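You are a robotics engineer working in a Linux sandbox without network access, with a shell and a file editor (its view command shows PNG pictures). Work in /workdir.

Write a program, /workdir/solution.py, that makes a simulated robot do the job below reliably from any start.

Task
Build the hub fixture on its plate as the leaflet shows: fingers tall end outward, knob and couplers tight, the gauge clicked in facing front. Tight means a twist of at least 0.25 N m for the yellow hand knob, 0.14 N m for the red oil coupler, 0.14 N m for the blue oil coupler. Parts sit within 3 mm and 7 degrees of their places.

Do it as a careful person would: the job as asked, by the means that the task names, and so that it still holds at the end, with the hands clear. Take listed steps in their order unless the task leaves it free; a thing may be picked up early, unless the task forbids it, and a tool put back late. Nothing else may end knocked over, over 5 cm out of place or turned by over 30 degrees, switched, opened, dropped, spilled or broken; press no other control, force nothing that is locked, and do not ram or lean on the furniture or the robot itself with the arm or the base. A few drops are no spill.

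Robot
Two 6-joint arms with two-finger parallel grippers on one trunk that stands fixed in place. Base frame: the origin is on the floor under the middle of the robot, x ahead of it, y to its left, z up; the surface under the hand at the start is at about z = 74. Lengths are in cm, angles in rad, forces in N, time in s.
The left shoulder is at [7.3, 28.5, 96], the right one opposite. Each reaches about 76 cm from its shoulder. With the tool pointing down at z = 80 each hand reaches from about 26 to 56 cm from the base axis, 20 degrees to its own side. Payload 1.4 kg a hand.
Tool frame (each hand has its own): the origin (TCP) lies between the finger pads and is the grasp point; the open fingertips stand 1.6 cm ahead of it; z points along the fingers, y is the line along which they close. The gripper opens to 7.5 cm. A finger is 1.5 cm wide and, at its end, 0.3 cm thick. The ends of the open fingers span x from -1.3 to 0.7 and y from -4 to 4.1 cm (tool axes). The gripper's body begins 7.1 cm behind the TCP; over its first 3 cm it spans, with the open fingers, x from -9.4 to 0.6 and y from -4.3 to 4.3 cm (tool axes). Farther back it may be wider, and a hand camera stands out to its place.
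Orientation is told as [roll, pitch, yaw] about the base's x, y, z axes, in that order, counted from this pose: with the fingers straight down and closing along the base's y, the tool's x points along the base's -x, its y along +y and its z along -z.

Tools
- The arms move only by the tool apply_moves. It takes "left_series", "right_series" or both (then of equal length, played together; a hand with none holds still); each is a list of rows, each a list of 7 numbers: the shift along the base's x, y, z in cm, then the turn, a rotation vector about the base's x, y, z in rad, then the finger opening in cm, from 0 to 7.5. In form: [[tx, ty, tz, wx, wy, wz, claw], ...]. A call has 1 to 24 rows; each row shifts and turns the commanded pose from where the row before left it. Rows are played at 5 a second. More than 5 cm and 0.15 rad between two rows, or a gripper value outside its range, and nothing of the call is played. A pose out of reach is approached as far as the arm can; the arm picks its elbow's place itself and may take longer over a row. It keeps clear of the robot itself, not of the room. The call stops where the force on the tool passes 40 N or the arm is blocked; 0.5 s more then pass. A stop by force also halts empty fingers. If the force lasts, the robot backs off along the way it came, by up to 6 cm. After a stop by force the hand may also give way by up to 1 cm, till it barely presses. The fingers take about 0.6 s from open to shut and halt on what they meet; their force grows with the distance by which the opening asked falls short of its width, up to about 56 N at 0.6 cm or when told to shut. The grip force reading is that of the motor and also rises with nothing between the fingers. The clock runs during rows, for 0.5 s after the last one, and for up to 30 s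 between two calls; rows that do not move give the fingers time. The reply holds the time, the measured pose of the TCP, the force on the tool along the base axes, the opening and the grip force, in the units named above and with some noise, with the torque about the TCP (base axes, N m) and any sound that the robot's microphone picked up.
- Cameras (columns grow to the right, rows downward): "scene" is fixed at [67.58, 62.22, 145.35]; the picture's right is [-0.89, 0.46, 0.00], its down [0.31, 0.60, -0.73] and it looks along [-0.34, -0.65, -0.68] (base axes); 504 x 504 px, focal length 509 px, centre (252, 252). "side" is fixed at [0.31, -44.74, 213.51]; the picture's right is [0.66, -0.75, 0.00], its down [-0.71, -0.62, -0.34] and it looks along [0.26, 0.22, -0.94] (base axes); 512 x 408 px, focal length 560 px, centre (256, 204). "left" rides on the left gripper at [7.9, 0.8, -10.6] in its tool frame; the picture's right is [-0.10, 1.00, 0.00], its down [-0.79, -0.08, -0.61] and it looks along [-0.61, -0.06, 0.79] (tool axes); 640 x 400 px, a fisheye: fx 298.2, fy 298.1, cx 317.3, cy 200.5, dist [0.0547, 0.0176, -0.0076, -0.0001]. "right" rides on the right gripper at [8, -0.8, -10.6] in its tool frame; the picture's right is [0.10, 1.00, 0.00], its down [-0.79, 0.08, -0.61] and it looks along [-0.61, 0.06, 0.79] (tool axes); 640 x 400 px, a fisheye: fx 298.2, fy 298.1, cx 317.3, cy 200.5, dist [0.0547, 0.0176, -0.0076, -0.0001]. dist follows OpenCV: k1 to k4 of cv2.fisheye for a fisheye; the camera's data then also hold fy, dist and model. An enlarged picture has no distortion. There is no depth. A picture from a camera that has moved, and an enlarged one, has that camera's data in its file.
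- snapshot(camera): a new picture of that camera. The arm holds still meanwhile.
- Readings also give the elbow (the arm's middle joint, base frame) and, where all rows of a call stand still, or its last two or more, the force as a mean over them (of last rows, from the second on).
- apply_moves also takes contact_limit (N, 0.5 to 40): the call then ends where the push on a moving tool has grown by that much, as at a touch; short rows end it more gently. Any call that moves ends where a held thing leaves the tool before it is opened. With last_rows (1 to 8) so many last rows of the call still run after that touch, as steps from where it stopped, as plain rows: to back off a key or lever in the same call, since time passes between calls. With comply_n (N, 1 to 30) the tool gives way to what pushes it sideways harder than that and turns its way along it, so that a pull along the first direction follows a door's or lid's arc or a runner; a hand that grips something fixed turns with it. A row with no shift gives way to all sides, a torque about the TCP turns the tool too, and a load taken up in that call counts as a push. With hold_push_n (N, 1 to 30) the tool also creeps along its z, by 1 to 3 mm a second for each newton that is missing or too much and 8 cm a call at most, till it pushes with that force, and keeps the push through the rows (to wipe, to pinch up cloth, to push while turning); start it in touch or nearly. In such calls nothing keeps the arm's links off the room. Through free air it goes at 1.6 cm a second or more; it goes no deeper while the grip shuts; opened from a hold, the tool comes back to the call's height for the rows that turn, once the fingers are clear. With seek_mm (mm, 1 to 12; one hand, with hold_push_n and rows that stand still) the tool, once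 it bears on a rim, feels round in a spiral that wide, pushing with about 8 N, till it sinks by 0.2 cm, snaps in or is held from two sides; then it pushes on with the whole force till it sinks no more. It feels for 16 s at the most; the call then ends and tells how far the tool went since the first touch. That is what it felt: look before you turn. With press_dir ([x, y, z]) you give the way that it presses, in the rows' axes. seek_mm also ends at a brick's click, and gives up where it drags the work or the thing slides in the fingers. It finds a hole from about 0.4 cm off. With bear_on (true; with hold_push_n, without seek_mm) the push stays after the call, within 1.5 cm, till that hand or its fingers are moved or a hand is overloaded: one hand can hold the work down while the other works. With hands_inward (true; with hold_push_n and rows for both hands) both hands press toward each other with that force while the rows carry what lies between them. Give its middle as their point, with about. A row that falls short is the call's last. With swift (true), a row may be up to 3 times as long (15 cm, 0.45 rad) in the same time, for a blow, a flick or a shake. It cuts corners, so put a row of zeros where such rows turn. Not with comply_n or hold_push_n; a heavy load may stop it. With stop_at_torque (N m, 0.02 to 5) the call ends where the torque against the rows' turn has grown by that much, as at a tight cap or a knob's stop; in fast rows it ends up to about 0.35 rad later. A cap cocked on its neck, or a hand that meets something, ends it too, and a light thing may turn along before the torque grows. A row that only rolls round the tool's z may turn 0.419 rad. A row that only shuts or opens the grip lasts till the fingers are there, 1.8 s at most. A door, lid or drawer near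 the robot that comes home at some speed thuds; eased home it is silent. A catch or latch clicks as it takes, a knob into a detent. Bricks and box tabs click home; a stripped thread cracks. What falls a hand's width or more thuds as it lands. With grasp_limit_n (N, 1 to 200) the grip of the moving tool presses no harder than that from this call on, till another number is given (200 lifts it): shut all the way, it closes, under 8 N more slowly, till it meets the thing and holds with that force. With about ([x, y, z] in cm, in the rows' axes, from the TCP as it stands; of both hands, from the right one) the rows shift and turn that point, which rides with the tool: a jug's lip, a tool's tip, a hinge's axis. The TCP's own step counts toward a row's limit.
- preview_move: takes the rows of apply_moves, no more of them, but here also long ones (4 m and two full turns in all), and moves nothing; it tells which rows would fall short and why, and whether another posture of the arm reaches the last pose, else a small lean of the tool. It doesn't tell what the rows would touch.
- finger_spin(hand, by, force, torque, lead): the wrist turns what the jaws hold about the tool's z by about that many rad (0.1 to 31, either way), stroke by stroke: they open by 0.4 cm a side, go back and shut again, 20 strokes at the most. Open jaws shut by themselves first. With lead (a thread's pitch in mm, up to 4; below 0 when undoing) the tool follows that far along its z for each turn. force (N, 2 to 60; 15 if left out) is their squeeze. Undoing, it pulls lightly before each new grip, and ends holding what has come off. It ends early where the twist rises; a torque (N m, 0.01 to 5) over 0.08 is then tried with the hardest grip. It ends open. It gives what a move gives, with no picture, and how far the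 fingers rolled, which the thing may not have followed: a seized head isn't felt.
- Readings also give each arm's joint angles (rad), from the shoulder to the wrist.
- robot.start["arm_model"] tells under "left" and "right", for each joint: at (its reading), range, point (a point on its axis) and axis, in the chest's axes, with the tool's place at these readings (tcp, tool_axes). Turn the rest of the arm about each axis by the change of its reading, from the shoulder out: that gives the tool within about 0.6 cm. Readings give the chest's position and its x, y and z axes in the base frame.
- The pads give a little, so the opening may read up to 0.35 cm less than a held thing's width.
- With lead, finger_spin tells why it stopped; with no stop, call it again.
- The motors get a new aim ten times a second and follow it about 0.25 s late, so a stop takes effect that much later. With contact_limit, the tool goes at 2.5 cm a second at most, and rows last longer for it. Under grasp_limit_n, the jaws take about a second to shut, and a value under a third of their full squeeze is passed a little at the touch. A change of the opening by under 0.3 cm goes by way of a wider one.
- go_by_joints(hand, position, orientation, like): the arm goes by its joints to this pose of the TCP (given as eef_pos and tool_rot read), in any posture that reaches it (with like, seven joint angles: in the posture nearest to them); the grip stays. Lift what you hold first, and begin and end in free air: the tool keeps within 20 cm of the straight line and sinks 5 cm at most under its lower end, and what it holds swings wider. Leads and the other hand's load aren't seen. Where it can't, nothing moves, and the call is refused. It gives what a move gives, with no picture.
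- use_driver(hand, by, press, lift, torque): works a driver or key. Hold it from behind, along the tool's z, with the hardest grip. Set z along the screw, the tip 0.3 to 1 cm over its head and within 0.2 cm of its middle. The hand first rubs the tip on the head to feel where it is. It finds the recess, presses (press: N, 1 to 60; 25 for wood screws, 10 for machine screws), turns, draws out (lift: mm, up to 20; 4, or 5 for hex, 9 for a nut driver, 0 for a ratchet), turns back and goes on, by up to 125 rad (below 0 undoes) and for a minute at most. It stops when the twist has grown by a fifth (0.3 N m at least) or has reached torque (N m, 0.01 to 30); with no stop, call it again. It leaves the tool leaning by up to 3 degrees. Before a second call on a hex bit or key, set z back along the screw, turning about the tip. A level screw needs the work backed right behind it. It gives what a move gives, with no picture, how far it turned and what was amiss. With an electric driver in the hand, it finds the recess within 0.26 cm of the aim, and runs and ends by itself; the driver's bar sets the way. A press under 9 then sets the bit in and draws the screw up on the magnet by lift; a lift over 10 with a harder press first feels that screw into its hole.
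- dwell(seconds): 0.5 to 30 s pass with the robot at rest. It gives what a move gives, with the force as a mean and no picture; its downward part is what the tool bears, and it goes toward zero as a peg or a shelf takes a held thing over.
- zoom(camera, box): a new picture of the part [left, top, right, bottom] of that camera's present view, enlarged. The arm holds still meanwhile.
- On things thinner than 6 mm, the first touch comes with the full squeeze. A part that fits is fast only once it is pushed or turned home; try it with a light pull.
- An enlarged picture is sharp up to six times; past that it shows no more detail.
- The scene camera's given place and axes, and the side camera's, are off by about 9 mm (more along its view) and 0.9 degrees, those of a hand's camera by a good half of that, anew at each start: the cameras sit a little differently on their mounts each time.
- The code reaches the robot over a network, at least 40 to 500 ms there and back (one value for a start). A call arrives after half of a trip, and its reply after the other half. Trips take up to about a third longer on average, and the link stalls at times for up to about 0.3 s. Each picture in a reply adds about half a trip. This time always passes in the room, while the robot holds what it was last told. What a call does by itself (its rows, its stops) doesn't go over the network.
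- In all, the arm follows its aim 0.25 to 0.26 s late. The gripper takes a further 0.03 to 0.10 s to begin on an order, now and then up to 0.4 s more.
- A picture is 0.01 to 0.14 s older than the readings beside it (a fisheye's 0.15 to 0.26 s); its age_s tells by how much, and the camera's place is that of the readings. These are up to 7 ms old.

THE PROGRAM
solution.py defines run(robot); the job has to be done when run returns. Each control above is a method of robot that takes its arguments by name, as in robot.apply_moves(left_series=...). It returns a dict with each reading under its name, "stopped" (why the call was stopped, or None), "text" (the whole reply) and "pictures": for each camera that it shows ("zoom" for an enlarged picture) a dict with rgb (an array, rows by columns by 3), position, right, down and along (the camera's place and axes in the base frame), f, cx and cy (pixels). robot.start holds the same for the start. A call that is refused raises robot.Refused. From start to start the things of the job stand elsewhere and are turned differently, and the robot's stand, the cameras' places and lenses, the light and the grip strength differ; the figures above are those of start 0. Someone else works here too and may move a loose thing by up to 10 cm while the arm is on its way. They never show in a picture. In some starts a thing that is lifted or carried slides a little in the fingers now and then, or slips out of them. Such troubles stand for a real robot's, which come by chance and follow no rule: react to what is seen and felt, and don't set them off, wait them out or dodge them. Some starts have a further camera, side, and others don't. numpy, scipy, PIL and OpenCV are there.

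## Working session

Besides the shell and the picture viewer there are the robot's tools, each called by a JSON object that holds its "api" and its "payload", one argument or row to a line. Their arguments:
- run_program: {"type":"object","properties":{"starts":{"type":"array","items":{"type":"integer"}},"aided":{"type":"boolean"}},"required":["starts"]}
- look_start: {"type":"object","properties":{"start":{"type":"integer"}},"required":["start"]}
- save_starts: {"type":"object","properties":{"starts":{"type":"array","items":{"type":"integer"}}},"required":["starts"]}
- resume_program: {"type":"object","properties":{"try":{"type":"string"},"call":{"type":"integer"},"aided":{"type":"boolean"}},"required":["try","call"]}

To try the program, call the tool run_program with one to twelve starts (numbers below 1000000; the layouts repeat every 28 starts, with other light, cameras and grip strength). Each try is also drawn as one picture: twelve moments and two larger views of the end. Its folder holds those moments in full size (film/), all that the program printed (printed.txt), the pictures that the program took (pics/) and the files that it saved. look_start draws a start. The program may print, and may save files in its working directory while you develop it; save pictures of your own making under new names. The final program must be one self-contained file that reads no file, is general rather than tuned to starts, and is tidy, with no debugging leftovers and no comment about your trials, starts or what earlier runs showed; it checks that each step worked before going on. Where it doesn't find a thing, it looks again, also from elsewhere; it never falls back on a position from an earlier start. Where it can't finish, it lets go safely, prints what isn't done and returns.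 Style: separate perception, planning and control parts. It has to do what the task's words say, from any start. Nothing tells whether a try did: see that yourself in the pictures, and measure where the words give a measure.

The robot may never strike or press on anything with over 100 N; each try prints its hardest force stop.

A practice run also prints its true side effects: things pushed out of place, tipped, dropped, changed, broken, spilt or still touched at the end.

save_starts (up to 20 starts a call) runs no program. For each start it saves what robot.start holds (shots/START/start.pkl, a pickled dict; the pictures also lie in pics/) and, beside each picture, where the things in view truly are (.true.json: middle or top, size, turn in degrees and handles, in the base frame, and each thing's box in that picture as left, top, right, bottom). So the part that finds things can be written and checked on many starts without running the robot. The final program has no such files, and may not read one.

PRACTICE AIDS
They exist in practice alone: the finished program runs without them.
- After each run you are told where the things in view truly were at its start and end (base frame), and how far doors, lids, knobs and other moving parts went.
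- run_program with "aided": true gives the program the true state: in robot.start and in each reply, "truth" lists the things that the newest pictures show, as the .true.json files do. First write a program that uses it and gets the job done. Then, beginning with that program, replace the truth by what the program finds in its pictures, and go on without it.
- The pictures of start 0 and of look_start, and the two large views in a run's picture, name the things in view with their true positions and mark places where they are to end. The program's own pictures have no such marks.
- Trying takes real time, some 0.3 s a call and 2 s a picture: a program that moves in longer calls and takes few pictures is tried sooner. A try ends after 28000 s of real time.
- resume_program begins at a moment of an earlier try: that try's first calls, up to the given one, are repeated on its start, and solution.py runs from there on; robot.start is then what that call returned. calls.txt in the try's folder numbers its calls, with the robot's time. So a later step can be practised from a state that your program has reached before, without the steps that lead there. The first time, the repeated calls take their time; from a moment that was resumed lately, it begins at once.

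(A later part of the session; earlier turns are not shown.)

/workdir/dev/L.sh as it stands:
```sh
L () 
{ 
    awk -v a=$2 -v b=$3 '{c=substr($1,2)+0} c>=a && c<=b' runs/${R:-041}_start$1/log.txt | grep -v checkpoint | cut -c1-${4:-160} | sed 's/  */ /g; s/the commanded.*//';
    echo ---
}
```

{"api": "run_program", "payload": {
  "starts": [105,89,93,103,100,106]
}}

```text
start 105: the program ran to its end; ended at 1782 s after 931 calls; force stops 0; side effects: none; picture: runs/046_start105/film.png
truly, at the start (base frame, cm): steel dowel middle [44.5, 22.9, 75.4], turned -80.0 degrees; brass stop pin middle [45.9, -1.7, 75.8], turned 136.0 degrees; steel dowel middle [71.1, -6.7, 75.4], turned 25.0 degrees; brass stop pin middle [46.2, 27.4, 75.8], turned -51.0 degrees; grey fixture body middle [63.0, 29.5, 75.6], turned 90.0 degrees; rest finger middle [43.3, -5.3, 75.7], turned -17.0 degrees; rest finger middle [48.6, -22.0, 75.7], turned -38.0 degrees; rest finger middle [52.2, -16.2, 75.7], turned -4.0 degrees; rest finger middle [52.2, -26.9, 75.7], turned -6.0 degrees; rest finger middle [59.2, -13.6, 75.7], turned 29.0 degrees; rest finger middle [48.6, -9.9, 75.7], turned 10.0 degrees; rest finger middle [61.4, -20.7, 75.7], turned -1.0 degrees; rest finger middle [61.9, -31.9, 75.7], turned -27.0 degrees; red spring middle [68.7, 6.3, 75.1], turned -4.0 degrees; slotted collet middle [46.1, 15.4, 75.7], turned -90.0 degrees; black spreader cone middle [51.9, 36.1, 75.2], turned -59.0 degrees
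truly, at the end (base frame, cm): steel dowel middle [59.6, 3.9, 76.0], turned -57.0 degrees; brass stop pin middle [52.4, 7.0, 78.5], turned 91.0 degrees; steel dowel middle [55.4, 14.1, 76.0], turned 79.0 degrees; brass stop pin middle [62.6, 11.1, 78.5], turned -98.0 degrees; grey fixture body middle [57.5, 9.1, 77.6], turned 90.0 degrees; rest finger middle [62.0, 9.0, 78.3], turned 0.0 degrees; rest finger middle [54.3, 12.3, 78.3], turned 135.0 degrees; rest finger middle [60.8, 5.8, 78.3], turned -45.0 degrees; rest finger middle [57.5, 4.5, 78.3], turned -90.0 degrees; rest finger middle [53.0, 9.0, 78.3], turned 179.0 degrees; rest finger middle [57.5, 13.6, 78.3], turned 90.0 degrees; rest finger middle [60.7, 12.3, 78.3], turned 45.0 degrees; rest finger middle [54.3, 5.9, 78.3], turned -135.0 degrees; red spring middle [58.9, 6.1, 79.1], turned 16.0 degrees; slotted collet middle [46.1, 15.4, 75.7], turned -90.0 degrees; black spreader cone middle [51.9, 36.1, 75.2], turned -59.0 degrees
spring: no way is found to bring a spring to its place
spring: stopped in row 10 (left hand): the held thing left the tool; the commanded pose is now the measured one
spring: no way is found to bring a spring to its place
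spring: the spring is not where it was
spring: no way is found to bring a spring to its place
giving up on the spring
not done: 1 x spring, 1 x collet, 1 x cone, 1 x knob, 1 x red coupler, 1 x blue coupler, 1 x gauge

start 89: the program ran to its end; ended at 1994 s after 836 calls; force stops 0; side effects: none; picture: runs/046_start89/film.png
truly, at the start (base frame, cm): steel dowel middle [35.7, 39.6, 75.4], turned -167.0 degrees; brass stop pin middle [33.7, 21.6, 75.8], turned 156.0 degrees; steel dowel middle [31.8, 5.3, 75.4], turned -164.0 degrees; brass stop pin middle [66.7, -5.2, 75.8], turned -32.0 degrees; grey fixture body middle [61.3, 28.0, 75.6], turned -91.0 degrees; rest finger middle [48.5, -14.0, 75.7], turned 7.0 degrees; rest finger middle [50.4, -23.8, 75.7], turned -33.0 degrees; rest finger middle [48.8, -29.2, 75.7], turned 6.0 degrees; rest finger middle [44.1, -20.4, 75.7], turned 27.0 degrees; rest finger middle [53.3, -18.9, 75.7], turned 23.0 degrees; rest finger middle [44.1, -25.3, 75.7], turned 31.0 degrees; rest finger middle [56.2, -26.4, 75.7], turned 1.0 degrees; rest finger middle [59.5, -23.0, 75.7], turned -25.0 degrees; red spring middle [42.0, -4.2, 75.1], turned 63.0 degrees; slotted collet middle [48.1, 19.6, 75.7], turned 174.0 degrees; black spreader cone middle [41.0, 20.9, 75.2], turned -6.0 degrees
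truly, at the end (base frame, cm): steel dowel middle [50.4, 9.1, 76.0], turned 169.0 degrees; brass stop pin middle [57.5, 6.1, 78.5], turned 151.0 degrees; steel dowel middle [54.6, -1.1, 76.0], turned 176.0 degrees; brass stop pin middle [47.4, 1.9, 78.5], turned -51.0 degrees; grey fixture body middle [52.4, 4.0, 77.6], turned -90.0 degrees; rest finger middle [47.9, 3.9, 78.3], turned -180.0 degrees; rest finger middle [57.0, 4.0, 78.3], turned 0.0 degrees; rest finger middle [52.5, -0.5, 78.3], turned -90.0 degrees; rest finger middle [55.7, 0.7, 78.3], turned -45.0 degrees; rest finger middle [49.3, 7.2, 78.3], turned 135.0 degrees; rest finger middle [52.5, 8.5, 78.3], turned 90.0 degrees; rest finger middle [55.7, 7.3, 78.3], turned 45.0 degrees; rest finger middle [49.3, 0.8, 78.3], turned -135.0 degrees; red spring middle [52.5, 4.0, 79.5], turned 58.0 degrees; slotted collet middle [52.5, 4.0, 80.1], turned 156.0 degrees; black spreader cone middle [52.5, 4.0, 81.9], turned -24.0 degrees
knob tightened to 0.44 N m
red coupler tightened to 0.34 N m
blue coupler tightened to 0.40 N m
the fixture is built

start 93: the program ran to its end; ended at 1834 s after 810 calls; force stops 0; side effects: none; picture: runs/046_start93/film.png
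truly, at the start (base frame, cm): steel dowel middle [47.7, -6.3, 75.4], turned -54.0 degrees; brass stop pin middle [37.0, -22.0, 75.8], turned 107.0 degrees; steel dowel middle [48.4, -23.6, 75.4], turned 32.0 degrees; brass stop pin middle [59.3, -45.5, 75.8], turned 142.0 degrees; grey fixture body middle [62.5, 8.1, 75.6], turned -72.0 degrees; rest finger middle [54.7, -29.2, 75.7], turned 13.0 degrees; rest finger middle [64.3, -29.5, 75.7], turned -35.0 degrees; rest finger middle [55.5, -33.2, 75.7], turned 13.0 degrees; rest finger middle [54.9, -48.7, 75.7], turned 3.0 degrees; rest finger middle [55.3, -37.8, 75.7], turned 9.0 degrees; rest finger middle [65.3, -33.1, 75.7], turned 5.0 degrees; rest finger middle [49.1, -34.1, 75.7], turned -31.0 degrees; rest finger middle [67.3, -50.8, 75.7], turned -12.0 degrees; red spring middle [41.7, -24.4, 75.1], turned 69.0 degrees; slotted collet middle [60.2, 35.3, 75.7], turned -137.0 degrees; black spreader cone middle [43.2, 11.4, 75.2], turned -162.0 degrees
truly, at the end (base frame, cm): steel dowel middle [59.6, -16.1, 76.0], turned -33.0 degrees; brass stop pin middle [62.5, -8.9, 78.5], turned 123.0 degrees; steel dowel middle [55.4, -5.9, 76.0], turned 56.0 degrees; brass stop pin middle [52.4, -13.1, 78.5], turned 99.0 degrees; grey fixture body middle [57.5, -11.0, 77.6], turned -90.0 degrees; rest finger middle [52.8, -11.0, 78.3], turned -179.0 degrees; rest finger middle [54.3, -14.2, 78.3], turned -134.0 degrees; rest finger middle [62.1, -10.9, 78.3], turned 0.0 degrees; rest finger middle [60.7, -14.2, 78.3], turned -45.0 degrees; rest finger middle [57.5, -6.3, 78.3], turned 90.0 degrees; rest finger middle [57.5, -15.5, 78.3], turned -90.0 degrees; rest finger middle [60.7, -7.7, 78.3],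 turned 45.0 degrees; rest finger middle [54.2, -7.8, 78.3], turned 137.0 degrees; red spring middle [57.4, -11.0, 79.5], turned 87.0 degrees; slotted collet middle [57.5, -11.0, 80.1], turned 163.0 degrees; black spreader cone middle [57.5, -11.0, 81.9], turned 170.0 degrees
finger: the fingers do not get round the finger
finger: the fingers do not get round the finger
collet: the collet is not where it was
knob tightened to 0.56 N m
red coupler tightened to 0.42 N m
blue coupler tightened to 0.53 N m
the fixture is built

start 103: the program ran to its end; ended at 1552 s after 937 calls; force stops 0; side effects: none; picture: runs/046_start103/film.png
truly, at the start (base frame, cm): steel dowel middle [36.3, 7.8, 75.4], turned -52.0 degrees; brass stop pin middle [45.0, 5.6, 75.8], turned -134.0 degrees; steel dowel middle [44.2, 25.5, 75.4], turned 163.0 degrees; brass stop pin middle [37.2, -15.4, 75.8], turned 72.0 degrees; grey fixture body middle [59.1, 16.8, 75.6], turned 58.0 degrees; rest finger middle [44.2, -16.3, 75.7], turned 23.0 degrees; rest finger middle [52.7, -20.5, 75.7], turned -35.0 degrees; rest finger middle [50.0, -27.4, 75.7], turned 39.0 degrees; rest finger middle [51.1, -39.8, 75.7], turned 9.0 degrees; rest finger middle [68.9, -24.7, 75.7], turned 23.0 degrees; rest finger middle [51.9, -32.7, 75.7], turned -20.0 degrees; rest finger middle [63.7, -32.8, 75.7], turned -29.0 degrees; rest finger middle [68.4, -37.2, 75.7], turned 40.0 degrees; red spring middle [73.5, 27.9, 75.1], turned -145.0 degrees; slotted collet middle [37.9, -0.8, 75.7], turned -100.0 degrees; black spreader cone middle [38.9, 15.5, 75.2], turned 174.0 degrees
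truly, at the end (base frame, cm): steel dowel middle [59.6, -6.1, 76.0], turned -67.0 degrees; brass stop pin middle [62.5, 1.2, 78.5], turned -150.0 degrees; brass stop pin middle [52.4, -3.1, 78.5], turned 70.0 degrees; grey fixture body middle [57.5, -1.0, 77.6], turned 90.0 degrees; rest finger middle [62.0, -0.9, 78.3], turned 1.0 degrees; rest finger middle [54.2, -4.3, 78.3], turned -134.0 degrees; rest finger middle [57.5, -5.5, 78.3], turned -90.0 degrees; rest finger middle [60.7, -4.1, 78.3], turned -45.0 degrees; rest finger middle [57.5, 3.7, 78.3], turned 90.0 degrees; rest finger middle [60.6, 2.2, 78.3], turned 46.0 degrees; rest finger middle [54.2, 2.2, 78.3], turned 135.0 degrees; rest finger middle [52.8, -1.0, 78.3], turned -180.0 degrees; red spring middle [57.6, -1.0, 79.5], turned 168.0 degrees; slotted collet middle [37.9, -0.8, 75.7], turned -100.0 degrees; black spreader cone middle [38.9, 15.5, 75.2], turned 174.0 degrees; yellow hand knob middle [55.9, 35.0, 74.9], turned -146.0 degrees
finger: a pose is out of the right arm's reach
finger: the finger does not sit in its place
spring: stopped in row 17 (left hand): the held thing left the tool; the commanded pose is now the measured one
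spring: no spring is to be found
spring: no spring is to be found
spring: no spring is to be found
giving up on the spring
not done: 1 x spring, 1 x collet, 1 x cone, 1 x knob, 1 x red coupler, 1 x blue coupler, 1 x gauge

start 100: the program ran to its end; ended at 1680 s after 756 calls; force stops 0; side effects: none; picture: runs/046_start100/film.png
truly, at the start (base frame, cm): steel dowel middle [33.8, -34.1, 75.4], turned 151.0 degrees; brass stop pin middle [36.8, -15.3, 74.7], turned -90.0 degrees; steel dowel middle [64.1, -29.1, 75.4], turned -138.0 degrees; brass stop pin middle [25.4, -13.2, 75.8], turned -62.0 degrees; grey fixture body middle [56.5, 4.7, 75.6], turned 127.0 degrees; rest finger middle [40.4, -39.2, 75.7], turned -23.0 degrees; rest finger middle [41.4, -43.0, 75.7], turned 23.0 degrees; rest finger middle [40.5, -49.1, 75.7], turned -17.0 degrees; rest finger middle [44.6, -57.6, 75.7], turned 14.0 degrees; rest finger middle [53.9, -41.4, 75.7], turned 20.0 degrees; rest finger middle [56.8, -47.5, 75.7], turned 24.0 degrees; rest finger middle [62.9, -41.7, 75.7], turned -14.0 degrees; rest finger middle [61.8, -48.3, 75.7], turned 7.0 degrees; red spring middle [38.1, -25.6, 75.1], turned 56.0 degrees; slotted collet middle [31.7, -6.6, 75.7], turned -76.0 degrees; black spreader cone middle [31.9, 0.7, 75.2], turned 60.0 degrees
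truly, at the end (base frame, cm): brass stop pin middle [42.4, -23.1, 78.5], turned 156.0 degrees; steel dowel middle [45.4, -15.9, 76.0], turned -124.0 degrees; brass stop pin middle [52.5, -18.8, 78.5], turned 148.0 degrees; grey fixture body middle [47.5, -21.0, 77.6], turned 90.0 degrees; rest finger middle [42.9, -20.9, 78.3], turned -180.0 degrees; rest finger middle [47.5, -16.3, 78.3], turned 90.0 degrees; rest finger middle [52.0, -20.9, 78.3], turned 0.0 degrees; rest finger middle [50.7, -17.7, 78.3], turned 45.0 degrees; rest finger middle [50.7, -24.1, 78.3], turned -45.0 degrees; rest finger middle [47.5, -25.5, 78.3], turned -90.0 degrees; rest finger middle [44.3, -24.1, 78.3], turned -135.0 degrees; rest finger middle [44.2, -17.7, 78.3], turned 135.0 degrees; red spring middle [47.5, -20.9, 79.5], turned 75.0 degrees; slotted collet middle [47.5, -21.0, 80.1], turned -105.0 degrees; black spreader cone middle [47.5, -21.0, 81.9], turned 32.0 degrees; yellow hand knob middle [47.5, -21.0, 84.0], turned 102.0 degrees
knob: the knob is not in the hand as it should be
knob tightened to 0.44 N m
red coupler tightened to 0.41 N m
blue coupler tightened to 0.36 N m
the fixture is built

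start 106: the program ran to its end; ended at 1525 s after 669 calls; force stops 0; side effects: none; picture: runs/046_start106/film.png
truly, at the start (base frame, cm): steel dowel middle [25.9, 8.3, 75.4], turned 84.0 degrees; brass stop pin middle [20.4, -21.5, 75.8], turned 63.0 degrees; steel dowel middle [57.5, -29.6, 75.4], turned 179.0 degrees; brass stop pin middle [47.5, -43.9, 75.8], turned 3.0 degrees; grey fixture body middle [42.0, -4.0, 75.6], turned -4.0 degrees; rest finger middle [28.1, -32.2, 75.7], turned 2.0 degrees; rest finger middle [32.5, -46.2, 75.7], turned -27.0 degrees; rest finger middle [35.6, -53.5, 75.7], turned -10.0 degrees; rest finger middle [40.6, -49.3, 75.7], turned 23.0 degrees; rest finger middle [52.6, -39.0, 75.7], turned 3.0 degrees; rest finger middle [39.9, -41.6, 75.7], turned 34.0 degrees; rest finger middle [55.4, -45.5, 75.7], turned 12.0 degrees; rest finger middle [52.3, -53.8, 75.7], turned -26.0 degrees; red spring middle [30.8, -17.1, 75.1], turned 108.0 degrees; slotted collet middle [29.1, 3.1, 75.7], turned -105.0 degrees; black spreader cone middle [33.7, 11.0, 75.2], turned 52.0 degrees
truly, at the end (base frame, cm): steel dowel middle [44.6, -26.1, 76.0], turned 38.0 degrees; brass stop pin middle [37.4, -23.1, 78.5], turned 2.0 degrees; steel dowel middle [40.4, -15.9, 76.0], turned -166.0 degrees; brass stop pin middle [47.6, -18.8, 78.5], turned -57.0 degrees; grey fixture body middle [42.5, -21.0, 77.6], turned -90.0 degrees; rest finger middle [45.7, -17.7, 78.3], turned 46.0 degrees; rest finger middle [47.1, -20.9, 78.3], turned 0.0 degrees; rest finger middle [45.7, -24.1, 78.3], turned -45.0 degrees; rest finger middle [42.5, -16.4, 78.3], turned 90.0 degrees; rest finger middle [42.5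, -25.5, 78.3], turned -90.0 degrees; rest finger middle [39.3, -17.7, 78.3], turned 135.0 degrees; rest finger middle [39.3, -24.2, 78.3], turned -135.0 degrees; rest finger middle [38.0, -21.0, 78.3], turned -180.0 degrees; red spring middle [42.6, -21.0, 79.5], turned 99.0 degrees; slotted collet middle [42.5, -20.9, 80.1], turned -150.0 degrees; black spreader cone middle [42.5, -21.0, 81.9], turned 7.0 degrees
knob tightened to 0.53 N m
red coupler tightened to 0.46 N m
blue coupler tightened to 0.52 N m
the fixture is built
```

```bash
cd /workdir; python dev/sum.py 046; source dev/L.sh; R=046; grep -n "spring" runs/046_start105/log.txt | cut -c1-150 | head -40;  grep -n "spring" runs/046_start103/log.txt | cut -c1-150 | head -30
```

```text
046_start100  |80 dowR0:dv |97 dowR29:dv |117 bodR35:C |121 bodR35:ddv |141 finR8:ds*3v |167 finR8:dv |184 finR8:dv |204 finR0:ds*3v |231 finR24:dv |249 finR35>: |264 finR10:dv |282 finR29>: |298 finR24:dv |318 finR8h>: |333 finR24:dstdvvvvvvvvv |364 pinR16:dsv |383 pinR13hhh~111_>: |398 pinR53~3_>: |400 pinR49~7_>: |414 pinR16:dv |431 sprR16:dstdv |452 colR0:dddsv |475 conR0^:dstdv |496 knoR29:C |500 knoL27~43_>: <508 knob is not in hand as it sh> <511 while putting aside: knob is> |518 knoL0>: |532 knoR0:dscdcTv |629 redR0:dcTv |681 bluR0:dscTv |733 gauR8:ds (snap)sv
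046_start103  |77 dowR35:dsv |95 dowL32:dsvvv |118 bodL42:C |122 bodL42:dsdv |145 finR40hh^~15:dsssv |166 finR40hh^~15: <173 a pose is out of right arm's> |184 finR40h^~15:dssvvvv <210 does not sit in its place> |210 finR42h>:C |214 finR40hh^~15:dssssv |236 finR38h^~15:dssv |256 finR50>: |273 finL29^~9:dsv |294 finR0>: |309 finR28^~3:dv |326 finR42>: |341 finL29:ds*5sv |382 finR8>: |398 finR24:dv |416 finR55>: |431 finR29:dvvvvvvvvv |459 pinL46:dsv |478 pinL35:dstdsv |500 sprL55:d <514  17 : held thing left tool> <636 missing ['spring']> <++733 no spring is to be found>
046_start105  |81 sprL46>: |85 dowL38^:dv |103 dowR55>: |119 dowL24:dv |137 bodL35:ds*8v |192 finL35hh:ds*9vv |254 finR29>: |271 finL31^~12:dsssv |294 finR16>: |310 finL35h:dvv |331 finR24>: |346 finL12^~6:dv |367 finR8>: |382 finL31^~12:dsv |402 finR0>: |419 finL24:ds*4dv |459 finR32>: |475 finR35: |478 finR35h:dsv |496 finR42hh: |498 finR29>: |512 finL24:ds*4vvvvvvvvv |554 pinL42:dv |571 pinL24:dsv <589 no way is found to bring a s> |593 sprL42hh:dstdstd <617  10 : held thing left tool> <740 missing ['spring']> |758 sprL32:C <763 no way is found to bring a s> |801 sprL32: <806 spring is not where it was> |845 sprL32:C <851 no way is found to bring a s>
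046_start106  |81 dowR0:dv |98 dowR16:dv |115 bodR0:ddv |135 finR0:dv |152 finR0:dv |169 finR0:dstdv |190 finR0:dstdsv |212 finR8:dstdv |234 finR0:dsv |254 finR24>: |271 finR24:dsv |291 finR24>: |305 finR24:dstdsvvvvvvvvv |338 pinR16:dv |355 pinR0^:C |359 pinR0^:dv |376 sprR0:dv |393 colR0:ddstdsdv |420 conR16^:dsv |439 knoL0>: |454 knoR0:dcTv |543 redR0:dcTv |596 bluR0:dcTv |647 gauR0:d (snap)sv
046_start89  |82 dowR24:dsv |100 dowL16:dsv |122 bodL32:ddv |142 finR0>: |159 finL35h:ds*6vv |206 finR35h:dsvv |228 finR0>: |243 finL35h:dsvv |264 finR0>: |279 finL20:dsv |300 finR0>: |315 finR32:dv |334 finR8>: |348 finL24:dstdsv |374 finR24>: |390 finR24:ds*4v |421 finR32h>: |436 finL24:dstdvvvvvvvvv |471 pinL38:dsv |491 pinR50>: |508 pinL24:dv |527 sprL35:dv |545 colL32:dddv |567 conL32^:dv |584 knoL32:dscTv |710 redR0:dscTv |762 bluR16:dcTv |814 gauR29:d (snap)sv
046_start93  |77 dowR24:dv |95 dowR38:dv |112 bodL35>: |115 bodL35>: |129 bodR35:dsdsv |153 finR32h:dvv |173 finR32h:dsvv |193 finR30^~6:dsv |211 finR20^~12:ds*4v |242 finR35>: |257 finR20:dsv |276 finR50>: |292 finL35:dstdv |316 finR24h>: |319 finR32h>: |334 finR24:dsssv |356 finR16h>: <360 fingers do not get round fin> |361 finR32hh>: <368 fingers do not get round fin> |369 finR0X>: |384 finR24:dvvvvvvvvv |410 pinL55hh:dsv |429 pinR24:dsv |448 sprR29:dv |467 colL24>: |482 colR29: <487 collet is not where it was> |491 colR29:ddstdstddsv |522 conR29^:dsv |540 knoL0>: |555 knoR29:dscdcTv |685 redR8:dscTv |736 bluR29:dcTv |787 gauR32:ds (snap)sv
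7:[81] == plan spring 6.15 left 2.30 tilt 46.00 0 up 0.00 roll 0.00 relay [69.909  6.354 73.994] 0.02
10:[85] refind spring 0.7057777 [ 1.99  -1.731  0.001  0.     0.    -0.   ]
398:[589] !! no way is found to bring a spring to its place
401:[593] == plan spring 10.04 left 3.50 tilt 42.00 0.80 up 0.00 roll 0.00 direct [70.149  6.184 73.997] 0.04
402:[595] refind spring 0.8288835 [ 0.171  0.111 -0.015 -0.001 -0.     0.   ]
406:[600] gripped spring 1.65 14.80
423:[740] missing ['spring']
426:[758] == plan spring 4.25 left 3.50 tilt 32.00 0 up 0.00 roll 0.00 direct [60.211  5.84  77.596] 0.02
429:[763] confirm spring 0.6090043 [-0.595 -0.426  0.851 -0.168  1.565  0.168]
431:[763] !! no way is found to bring a spring to its place
434:[801] == plan spring 4.28 left 3.50 tilt 32.00 0 up 0.00 roll 0.00 direct [60.199  5.825 77.598] 0.01
437:[806] !! the spring is not where it was
441:[845] == plan spring 4.37 left 3.50 tilt 32.00 0 up 0.00 roll 0.00 direct [60.2    5.793 77.597] 0.02
445:[851] confirm spring 0.6229222 [-0.64  -0.41   0.85  -0.173  1.564  0.174]
447:[851] !! no way is found to bring a spring to its place
323:[500] == plan spring 3.27 left 3.50 tilt 55.00 0 up 0.00 roll 0.00 direct [75.24  26.378 73.995] 0.03
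325:[502] refind spring 0.6333406 [-0.339  0.292 -0.004  0.     0.    -0.   ]
328:[506] gripped spring 1.59 12.20
336:[636] missing ['spring']
338:[733] missing ['spring']
339:[733] !! no spring is to be found
342:[833] missing ['spring']
343:[833] !! no spring is to be found
347:[934] missing ['spring']
348:[934] !! no spring is to be found
```

```bash
cd /workdir; ls; wc -l src/*; ls runs | tail -8; cat dev/mk.sh; cat dev/hooks.py
```

```text
__pycache__
dev
pics
runs
shots
solution.py
src
start0
w
   252 src/a_geometry.py
   252 src/b_models.py
   140 src/c_linkage.py
   246 src/d_edges.py
   131 src/e_scene.py
   270 src/f_finding.py
    80 src/g_planning.py
   291 src/h_grasps.py
   157 src/i_arm.py
   160 src/k_job.py
   228 src/l_handling.py
   276 src/m_screwing.py
   105 src/n_run.py
  2588 total
044_start97
045_start61
046_start100
046_start103
046_start105
046_start106
046_start89
046_start93
#!/bin/bash
cd /workdir; cat src/*.py "$@" > solution.py; python -m py_compile solution.py && wc -l solution.py
import pickle,time,os
np.set_printoptions(precision=3,suppress=True,linewidth=200)
_notes=[0]
def note(view,tag,items,*info,others=()):
    im=cv2.resize(view.rgb[...,::-1],None,fx=1,fy=1);im=cv2.LUT(im,(255*(np.arange(256)/255)**0.8).astype(np.uint8))
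    for k,(shape,frame) in enumerate(items):
        if frame is None: continue
        _,px,_,_=seen_edges(view,shape,inverse(view.frame)@frame,others)
        for p in px: cv2.circle(im,(int(round(p[0]*16)),int(round(p[1]*16))),13,[(0,255,0),(0,0,255),(255,0,255),(0,255,255)][k%4],-1,cv2.LINE_AA,4)
    cv2.putText(im,f'{_notes[0]} c{Spy.calls} {tag} '+' '.join(f'{x:.2f}' if isinstance(x,float) else str(x) for x in info),(4,18),0,0.6,(0,255,255),2)
    os.makedirs('n',exist_ok=True);cv2.imwrite(f'n/{_notes[0]:03d}_{tag.replace(" ","_")}.jpg',im);raw=dict(jpg=cv2.imencode('.jpg',view.rgb,[cv2.IMWRITE_JPEG_QUALITY,96,cv2.IMWRITE_JPEG_SAMPLING_FACTOR,cv2.IMWRITE_JPEG_SAMPLING_FACTOR_444])[1],call=Spy.calls,frames=[f for _,f in items],side=view.linkage and view.linkage.mirror,errors=view.linkage and view.linkage.errors,**{k:getattr(view,k) for k in 'height width focal centre distortion given frame joints gap table_hues'.split()});pickle.dump(raw,open(f'n/{_notes[0]:03d}.pkl','wb'));_notes[0]+=1
def log(*a):
    with open('log.txt','a') as f: print(f'[{Spy.calls}]',*[f'{x:.2f}' if isinstance(x,float) else x for x in a],file=f)
class Spy:
    calls=0;robot=None
    def __getattr__(self,name):
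        if name.startswith('__'): raise AttributeError(name)
        f=getattr(Spy.robot,name)
        if not callable(f) or name=='Refused': return f
        def call(**k):
            r=f(**k);Spy.calls+=1
            if r.get('stopped'): log('  stopped:',name,r['stopped'])
            if r.get('heard'): log('  heard:',r['heard'])
            return r
        return call
_named={k:v for k,v in globals().items() if isinstance(v,(Shape,Kind))}
_named.update({k+'.shape':v.shape for k,v in list(_named.items()) if isinstance(v,Kind)})
_ids={id(v):k for k,v in _named.items()}
class _P(pickle.Pickler):
    def persistent_id(self,o):
        if isinstance(o,View): o.forget()
        if isinstance(o,Spy): return 'spy'
        if isinstance(o,type) and o.__name__ in globals() and globals()[o.__name__] is o: return 'class:'+o.__name__
        return _ids.get(id(o))
class _U(pickle.Unpickler):
    def persistent_load(self,k): return Spy() if k=='spy' else globals()[k[6:]] if k.startswith('class:') else _named[k]
def checkpoint(state,tag=''):
    with open(f'state_{Spy.calls}.pkl','wb') as f: _P(f).dump((Spy.calls,state))
    log('checkpoint',tag,'cpu',time.process_time(),'MB',__import__('resource').getrusage(0).ru_maxrss//1024,time.strftime('%H:%M:%S'))
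def restore(path):
    Spy.calls,state=_U(open(path,'rb')).load();return state
```

```bash
cd /workdir; cat src/n_run.py src/m_screwing.py
```

```text
class Builder(Fitter):
    """Goes through the leaflet's steps in their order."""

    def __init__(self, robot):
        super().__init__(robot)
        self.vetted = {}

    def plan(self, kind):
        """The next move: one for a part of this kind, unless a later part must first be put within reach."""
        scene = self.scene
        for part in scene.parts:
            if (not part.fitted and part.kind is not kind and len(part.failed) + len(part.blocked) < 3
                    and np.linalg.norm(part.middle - self.vetted.get(part, 0)) > 1.5):
                move = plan_rescue(self.arms, scene, part)
                if move.take:
                    return move
                self.vetted[part] = part.middle
        astray = [part for part in scene.loose(kind) if np.linalg.norm((part.frame - scene.plate)[:2, 3]) < 8]
        for bold, seat in itertools.product((False, True), scene.open_seats(kind)):
            move = plan_move(self.arms, astray or scene.loose(kind), Site(scene, kind, seat, seat=True, bold=bold), bold)
            if move.take:
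                return move
        for part in scene.loose(kind):
            self.forget(part)
        raise Hopeless(f"no way is found to bring a {kind.name} to its place")

    def carry_out(self, move):
        """Take a part and leave it on the table or in its seat."""
        arm, part, leave = move.take.arm, move.take.site.part, move.leave
        log("== plan", part.kind.name, move.cost, arm.side, move.take.opening, "tilt", math.acos(min(1, -(move.leave.frame @ move.leave.grip.tool)[2, 2])) / DEG, move.take.grip.cost, "up", (move.leave.frame - move.leave.site.frame)[2, 3], "roll", lean_of(move.leave.frame) / DEG, "direct" if move.leave.site.seat else "relay", part.frame[:3, 3], lean_of(part.frame) / DEG)  #D
        if not self.take(move.take):
            return
        if np.linalg.norm((self.load.grip.tool - leave.grip.tool)[:3], axis=0).max() > 0.3:
            leave.site.skip.append(part)
            leave = leave.site.hold(arm, self.load.grip) or leave
            log("  new leave", leave.cost, leave is move.leave)  #D
        if not leave.site.seat:
            return self.set_down(leave)
        (self.screw_in if part.kind in TIGHT else self.insert)(leave)
        part.move(leave.site.frame)
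        self.check(arm, part)

    def advance(self, kind):
        """Make one move toward fitting the parts of this kind."""
        if not self.scene.loose(kind):
            self.search()
            if not self.scene.loose(kind):
                raise Hopeless(f"no {kind.name} is to be found")
        move = self.plan(kind)
        try:
            self.carry_out(move)
        except Trouble:
            move.take.site.part.failed.append(move.take.grip.tool)
            raise
        if kind is FINGER and not self.scene.open_seats(kind):
            self.review(kind)

    def step(self, kind):
        """Fit all parts of a kind, getting over troubles as long as there is hope."""
        troubled, hope = False, 3
        for _ in range(18 + 4 * COUNTS[kind]):
            try:
                if troubled:
                    self.recover()
                troubled = False
                if not self.scene.open_seats(kind) or not hope:
                    break
                checkpoint(self)  #D
                self.advance(kind)
            except Trouble as trouble:
                print(f"{kind.name}: {trouble}")
                log("!!", trouble)  #D
                troubled, hope = True, hope - isinstance(trouble, Hopeless)
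        if self.scene.open_seats(kind):
            raise Trouble(f"giving up on the {kind.name}")

    def build(self):
        self.survey()
        for kind in SEATS:
            self.step(kind)

    def withdraw(self):
        """Leave nothing in the hands and take both arms away from the work."""
        if self.load:
            self.last_seen = None
            self.recover()
        for arm in sorted(self.arms, key=lambda arm: arm is not self.busy):
            self.park(arm)

    def undone(self):
        if "plate" not in self.scene.fixed:
            return [kind.name for kind in SEATS]
        return [f"{len(self.scene.open_seats(kind))} x {kind.name}" for kind in SEATS if self.scene.open_seats(kind)]


def run(robot):
    Spy.robot, robot = robot, Spy()  #D
    builder = Builder(robot)
    for stage in (builder.build, builder.withdraw):
        try:
            stage()
        except (Trouble, robot.Refused) as trouble:
            print(trouble)
    undone = builder.undone()
    print("not done: " + ", ".join(undone) if undone else "the fixture is built")
class Wrench:
    """Turns a part in the hand about its upright axis, stroke by stroke."""

    STEP = 7.5 * DEG

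    def __init__(self, scene, load):
        self.load, self.arm, self.tool = load, load.arm, load.tool_for(load.seat)
        self.opening, self.needed = min(OPEN, load.width + 1.7), TIGHT[load.kind]
        self.height, self.angle, self.idle = load.height, 0.0, [0.06]
        back, forth = (self._reach(scene, sign) for sign in (1, -1))
        steps = min(20, back + forth)
        steps -= steps % 6 if load.kind.period and steps >= 6 else 0
        self.last = -self.STEP * round(steps * forth / max(1, back + forth))
        self.first = self.last + self.STEP * steps
        log("span", self.first / DEG, self.last / DEG)  #D

    def _joints(self, angle, height):
        return self.arm.linkage.joints(shifted(turned(self.tool, about_z(angle), self.load.seat[:3, 3]), height * UP))

    def _reach(self, scene, sign):
        """For how many steps the open hand can swing this way."""
        for steps, height in itertools.product(range(1, 21), (self.height, -0.2)):
            joints = self._joints(sign * steps * self.STEP, height)
            if joint_margin(joints) < 0.06 or posture_room(scene, self.arm.linkage, joints, self.opening,
                                                           skip=[self.load.part], enough=0.1) < 0:
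                return steps - 1
        return 20

    def swing(self, angle, push=0.0, free=False, **options):
        angles = np.linspace(self.angle, angle, 1 + max(1, round(abs(angle - self.angle) / self.STEP)))[1:]
        try:
            self.arm.follow([self._joints(each, self.height - push) for each in angles], free=free, **options)
        finally:
            self.angle = yaw_of(self.arm.tool @ inverse(self.tool))

    def catch(self):
        """Start the thread and try it with a light pull; gives whether it holds."""
        self.swing(min(self.first, self.last + 75 * DEG), 0.6)
        self.swing(self.last, 0.7)
        self.height = min(self.height, self.load.height)
        self.swing(self.last, -1.4)
        risen = self.load.height - self.height
        log("catch", self.height, risen, self.arm.reply[self.arm.side + "_ft_force"])  #D
        self.swing(self.last if risen < 0.65 else 0.0, 0 if risen < 0.65 else -1.4)
        return risen < 0.65

    def regrip(self):
        self.arm.lift = 0.0
        self.arm.grip(self.opening)
        self.swing(self.first, free=True)
        self.arm.grip(0)
        if not self.load.gripped:
            raise Trouble(f"the pads do not find the {self.load.kind.name}")

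    @property
    def twist(self):
        """The torque that the part bears, less what the joints' friction adds to the reading."""
        return self.arm.torque - np.median(self.idle)

    def stroke(self):
        """Turn as far as the hand can; gives whether the part has begun to resist."""
        start, resists = self.angle, False
        try:
            self.swing(self.last, 0.3, stop_at_torque=self.needed + 0.1)
            resists = self.twist > self.needed
            self.idle += [] if resists else [self.arm.torque]
        except Stopped:
            resists = True
        self.height = max(0.0, self.height - PITCH * (start - self.angle) / FULL)
        log("stroke", self.angle / DEG, self.height, self.load.offset, self.arm.torque, self.arm.gap)  #D
        return resists

    def tighten(self):
        """Go on in small steps until the twist is well over what is needed or the pads slip; gives the twist."""
        twists = []
        if self.angle < self.last + 20 * DEG:
            self.regrip()
        for aim in np.arange(self.angle - 4 * DEG, self.last, -4 * DEG)[:10]:
            self.swing(aim)
            twists.append(self.twist)
            if len(twists) > 1 and min(twists[-2:]) > 1.4 * self.needed + 0.08:
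                break
            if len(twists) > 3 and max(twists[-2:]) < 0.6 * self.needed:
                break
        log("tighten", np.array(twists), np.median(self.idle))  #D
        return max(map(min, twists, twists[1:]), default=0.0)

    def run_home(self):
        """Screw the part down and tighten it; gives the twist that it has borne."""
        for _ in range(math.ceil(FULL * (self.height / PITCH + 4) / max(self.first - self.last, self.STEP))):
            self.regrip()
            twist = self.tighten() if self.stroke() else 0.0
            if twist > 1.25 * self.needed + 0.04:
                return twist
        raise Trouble(f"the {self.load.kind.name} does not come tight")


class Fitter(Handler):
    """Putting parts into their seats and seeing that they sit."""

    def sight_fixture(self, view, point):
        """The small motion that takes the fixture, near a point, to where this picture shows it."""
        frame, spread = pose(point), np.array([0.2, 0.2, 0.15, 0.004, 0.004, 0.005])
        shape, others = self.scene.assembly(frame)
        fit = fit_shape(view, shape, frame, spread, reaches_for(view, point, 0.6), others)
        if fit.support < 0.55:
            guess = slide_shape(view, shape, frame, 1.0, others, level=False)[0]
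            second = fit_shape(view, shape, guess, 2 * spread, reaches_for(view, point, 0.3), others, prior=frame)
            log("  base again", fit.support, second.support)  #D
            fit = second if second.support > fit.support + 0.04 else fit
        note(view, "base", [(shape, fit.frame)], fit.support, fit.count, others=others)  #D
        log("base", fit.support, fit.count, twist_of(inverse(frame) @ fit.frame))  #D
        return fit.frame @ inverse(frame) if fit.support > 0.4 else np.eye(4)

    def line_up(self, hold):
        """Bring the load over its seat, and see from there how it is held and where the seat is."""
        load, rim = self.load, RIMS[self.load.kind][0]
        self.bring(hold.frame, rim + 1.3)
        view = load.arm.look(carry(hold.frame, (0, 0, rim + 1.0)), max(13, 3.5 * load.kind.radius))
        self.sight_load(view)
        load.goal = pose(hold.site.frame[:3, 3], hold.frame[:3, :3])
        load.seat = self.sight_fixture(view, carry(load.goal, (0, 0, rim))) @ load.goal

    def sight_touch(self, rim):
        """Look again while the load rests on a rim, where both are equally far from the camera."""
        load, point = self.load, carry(self.load.goal, (0, 0, rim))
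        view = load.arm.look(point + 0.8 * UP, max(11, 3.5 * load.kind.radius))
        seat, others = self.sight_fixture(view, point) @ load.goal, self.scene.screens(view, point, [load.part])
        fit = fit_resting(view, load.kind, load.frame, seat[2, 3] + rim, others)
        note(view, "touch", [(load.kind.shape, fit.frame)], fit.support, fit.count, others=others)  #D
        log("  touch", fit.support, fit.count, "off", (fit.frame - seat)[:2, 3], twist_of(inverse(seat) @ fit.frame)[3:] / DEG, "read", load.offset, "held moves", (fit.frame - load.frame)[:3, 3], "seat moves", (seat - load.seat)[:3, 3])  #D
        if fit.support > 0.6 and fit.count > 40:
            load.seat, load.held = seat, inverse(load.arm.tool) @ fit.frame

    def stir(self, aim, radius, spin, push):
        """Rub the load round over a pose, pushing it straight down on whatever it rests on with so many newtons."""
        load, arm, shares = self.load, self.load.arm, np.linspace(0, 1, 17)[1:]
        tools = [load.tool_for(aim @ upright(size * radius * math.cos(angle), size * radius * math.sin(angle), 0,
                                             size * spin * math.sin(1.5 * angle)), load.height)
                 for size, angle in zip(np.minimum(1, 1.3 * np.sin(math.pi * shares)), 2 * FULL * shares)]
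        tools += [load.tool_for(aim, load.height - deeper) for deeper in (0.25, 0.5)]
        arm.lift = load.kind.weight - push
        try:
            arm.follow([arm.linkage.joints(tool) for tool in tools], free=False)
        finally:
            arm.lift = load.kind.weight
        log("  stir", push, radius, load.offset, twist_of(inverse(aim) @ load.frame)[3:] / DEG, arm.reply[arm.side + "_ft_force"])  #D

    def enter(self, rim, attempts, depth=0.42):
        """Come down on a rim this high above the seat, farther out with each attempt; gives whether the load passes."""
        load, arm, bias = self.load, self.load.arm, np.zeros(3)
        if load.height > rim + 2:
            arm.glide(load.tool_for(load.seat, rim + 0.7), step=0.8, free=False)
        for attempt in attempts:
            angle, radius = 2.4 * attempt, 0.06 * math.sqrt(max(0, attempt - 1))
            aim = shifted(load.seat, (radius * math.cos(angle), radius * math.sin(angle), 0))
            arm.descend(load.tool_for(shifted(aim, bias)), rim + 1.0, rim + 0.25, free=False)
            hover = (load.frame - aim)[:3, 3]  #D
            arm.glide(load.tool_for(shifted(aim, bias), rim - 0.8), step=0.4, free=False)
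            log("  dab", rim, "hover", hover, "end", (load.frame - aim)[:3, 3], "bias", bias[:2], twist_of(inverse(aim) @ load.frame)[3:] / DEG, arm.reply[arm.side + "_ft_force"])  #D
            if load.height > rim + 0.6:
                return False
            bias -= 0.5 * (load.frame - aim)[:3, 3] * (1, 1, 0)
            if load.height > rim - depth:
                self.stir(aim, 0.3 + 0.1 * (attempt % 4), 2.5 * DEG * (load.kind.period > 1), 1.8)
            if load.height < rim - depth:
                return True
            if load.kind not in TIGHT:
                self.sight_touch(rim)
        return False

    def bottom_out(self):
        """Push the load down lightly, wiggling it if it sticks; gives whether it has reached the seat."""
        load = self.load
        load.arm.glide(load.tool_for(load.seat, -0.7), step=0.4, free=False)
        for push in (2, 3.5, 5):
            if load.height > 0.3 and np.linalg.norm(load.offset[:2]) < 0.65:
                self.stir(load.seat, 0.3, 1.5 * DEG, push)
        log("after", twist_of(inverse(load.seat) @ load.frame), load.arm.reply[load.arm.side + "_ft_force"])  #D
        return load.height < 0.45

    def click_in(self):
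        """Press the load home until it is heard to latch, and try it with a light pull."""
        load, arm = self.load, self.load.arm
        for push in (6, 8.5, 11, 14):
            with contextlib.suppress(Stopped):
                self.stir(load.seat, 0.0 if arm.sounds else 0.15, 0.0, push)
            if arm.sounds:
                break
        home = load.height
        for arm.lift in (0.0, load.kind.weight + 4):
            arm.glide(load.tool_for(load.seat), free=False)
        log("click", push, arm.sounds, home, load.height, arm.reply[arm.side + "_ft_force"])  #D
        arm.lift = load.kind.weight
        return load.height < home + 0.03 * push + 0.5

    def insert(self, hold):
        """Lower the load into its seat and let go of it."""
        load = self.load
        for round_ in range(3):
            self.line_up(hold)
            load.arm.sounds = 0
            if (all(self.enter(rim, range(4 * round_, 4 * round_ + 4)) for rim in RIMS[load.kind])
                    and self.bottom_out() and (load.kind is not GAUGE or self.click_in())):
                return self.release(hold.opening, hold.site.rise)
            load.arm.rise(self.clearance(load))
        raise Trouble(f"the {load.kind.name} does not go in")

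    def screw_in(self, hold):
        """Start the load on its thread, screw it down and tighten it."""
        load, arm = self.load, self.load.arm
        for round_ in range(4):
            self.line_up(hold)
            for attempt in range(3 * round_, 3 * round_ + 3):
                self.enter(RIMS[load.kind][0], [attempt], 0.26)
                arm.glide(load.tool_for(load.seat), step=0.4, free=False)
                wrench = Wrench(self.scene, load)
                if wrench.catch():
                    self.load = None
                    load.part.move(hold.site.frame)
                    print(f"{load.kind.name} tightened to {wrench.run_home():.2f} N m")
                    arm.grip(wrench.opening)
                    return arm.rise(hold.site.rise)
            arm.rise(self.clearance(load))
        raise Trouble(f"the thread of the {load.kind.name} does not catch")

    def seen_at(self, arm, part):
        """How a part that should be in its seat appears from where the arm stands: how surely, and its offset."""
        kind, others = part.kind, self.scene.outlines([part, self.scene.fixed["stand"]])
        view = arm.look(part.middle, max(12, 3 * kind.radius))
        seat = self.sight_fixture(view, part.middle) @ part.frame
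        spin = 0.3 if kind is KNOB else 0.02
        fit = fit_shape(view, kind.shape, seat, level_stiffness(seat, 0.04, 0.3, 0.02, spin),
                        reaches_for(view, part.middle, 0.6), others)
        shown = min(1.0, shown_share(view, kind, seat, others) / 0.75) * (fit.count > 20)
        if fit.support < 0.62 and shown > 0.7 and not self.scene.spitted(seat):
            cocked = fit_cocked(view, kind, seat, others)
            log("  cocked", fit.support, cocked.support, twist_of(inverse(seat) @ cocked.frame))  #D
            fit = cocked if cocked.support > fit.support + 0.1 else fit
        note(view, "seated", [(kind.shape, fit.frame)], fit.support, fit.count, float(shown), others=others)  #D
        log("seated", kind.name, fit.support, fit.count, twist_of(inverse(seat) @ fit.frame), float(shown))  #D
        return shown * fit.support, inverse(seat) @ fit.frame

    def check(self, arm, part):
        """Make sure that a part sits in its seat, from other sides too if in doubt; else it is loose or lost again."""
        scene, kind, best = self.scene, part.kind, (0.0, None)
        fast, top = kind in TIGHT or kind is GAUGE, carry(part.frame, (0, 0, kind.height))
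        part.fitted = False
        for swing in (None, 30 * DEG, -45 * DEG, 90 * DEG):
            if swing is not None:
                joints = plan_view(scene, arm.linkage, top, 20, 55 * DEG, swing,
                                   skip=[part] + [scene.fixed["plate"]] * bool(scene.spitted(part.frame)))
                if joints is None:
                    continue
                self.travel(arm, joints)
            surety, offset = self.seen_at(arm, part)
            if surety > 0.55 and np.linalg.norm(offset[:3, 3]) < 0.23 + 0.15 * fast and lean_of(offset) < 4 * DEG:
                part.fitted = True
                return
            best = max(best, (surety, offset), key=lambda entry: entry[0])
        if fast:
            part.fitted = True
            return print(f"the {kind.name} holds, but the pictures do not show it fully home")
        if best[0] > 0.55:
            part.move(part.frame @ best[1])
        else:
            self.forget(part)
        raise Trouble(f"the {kind.name} does not sit in its place")

    def review(self, kind):
        """Check all fitted parts of a kind once more, from above."""
        self.go_above(self.busy, carry(self.scene.plate, (0, 0, STUD_HEIGHT / 2)), self.scene.parts)
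        for part in [part for part in self.scene.parts if part.kind is kind]:
            self.check(self.busy, part)
```

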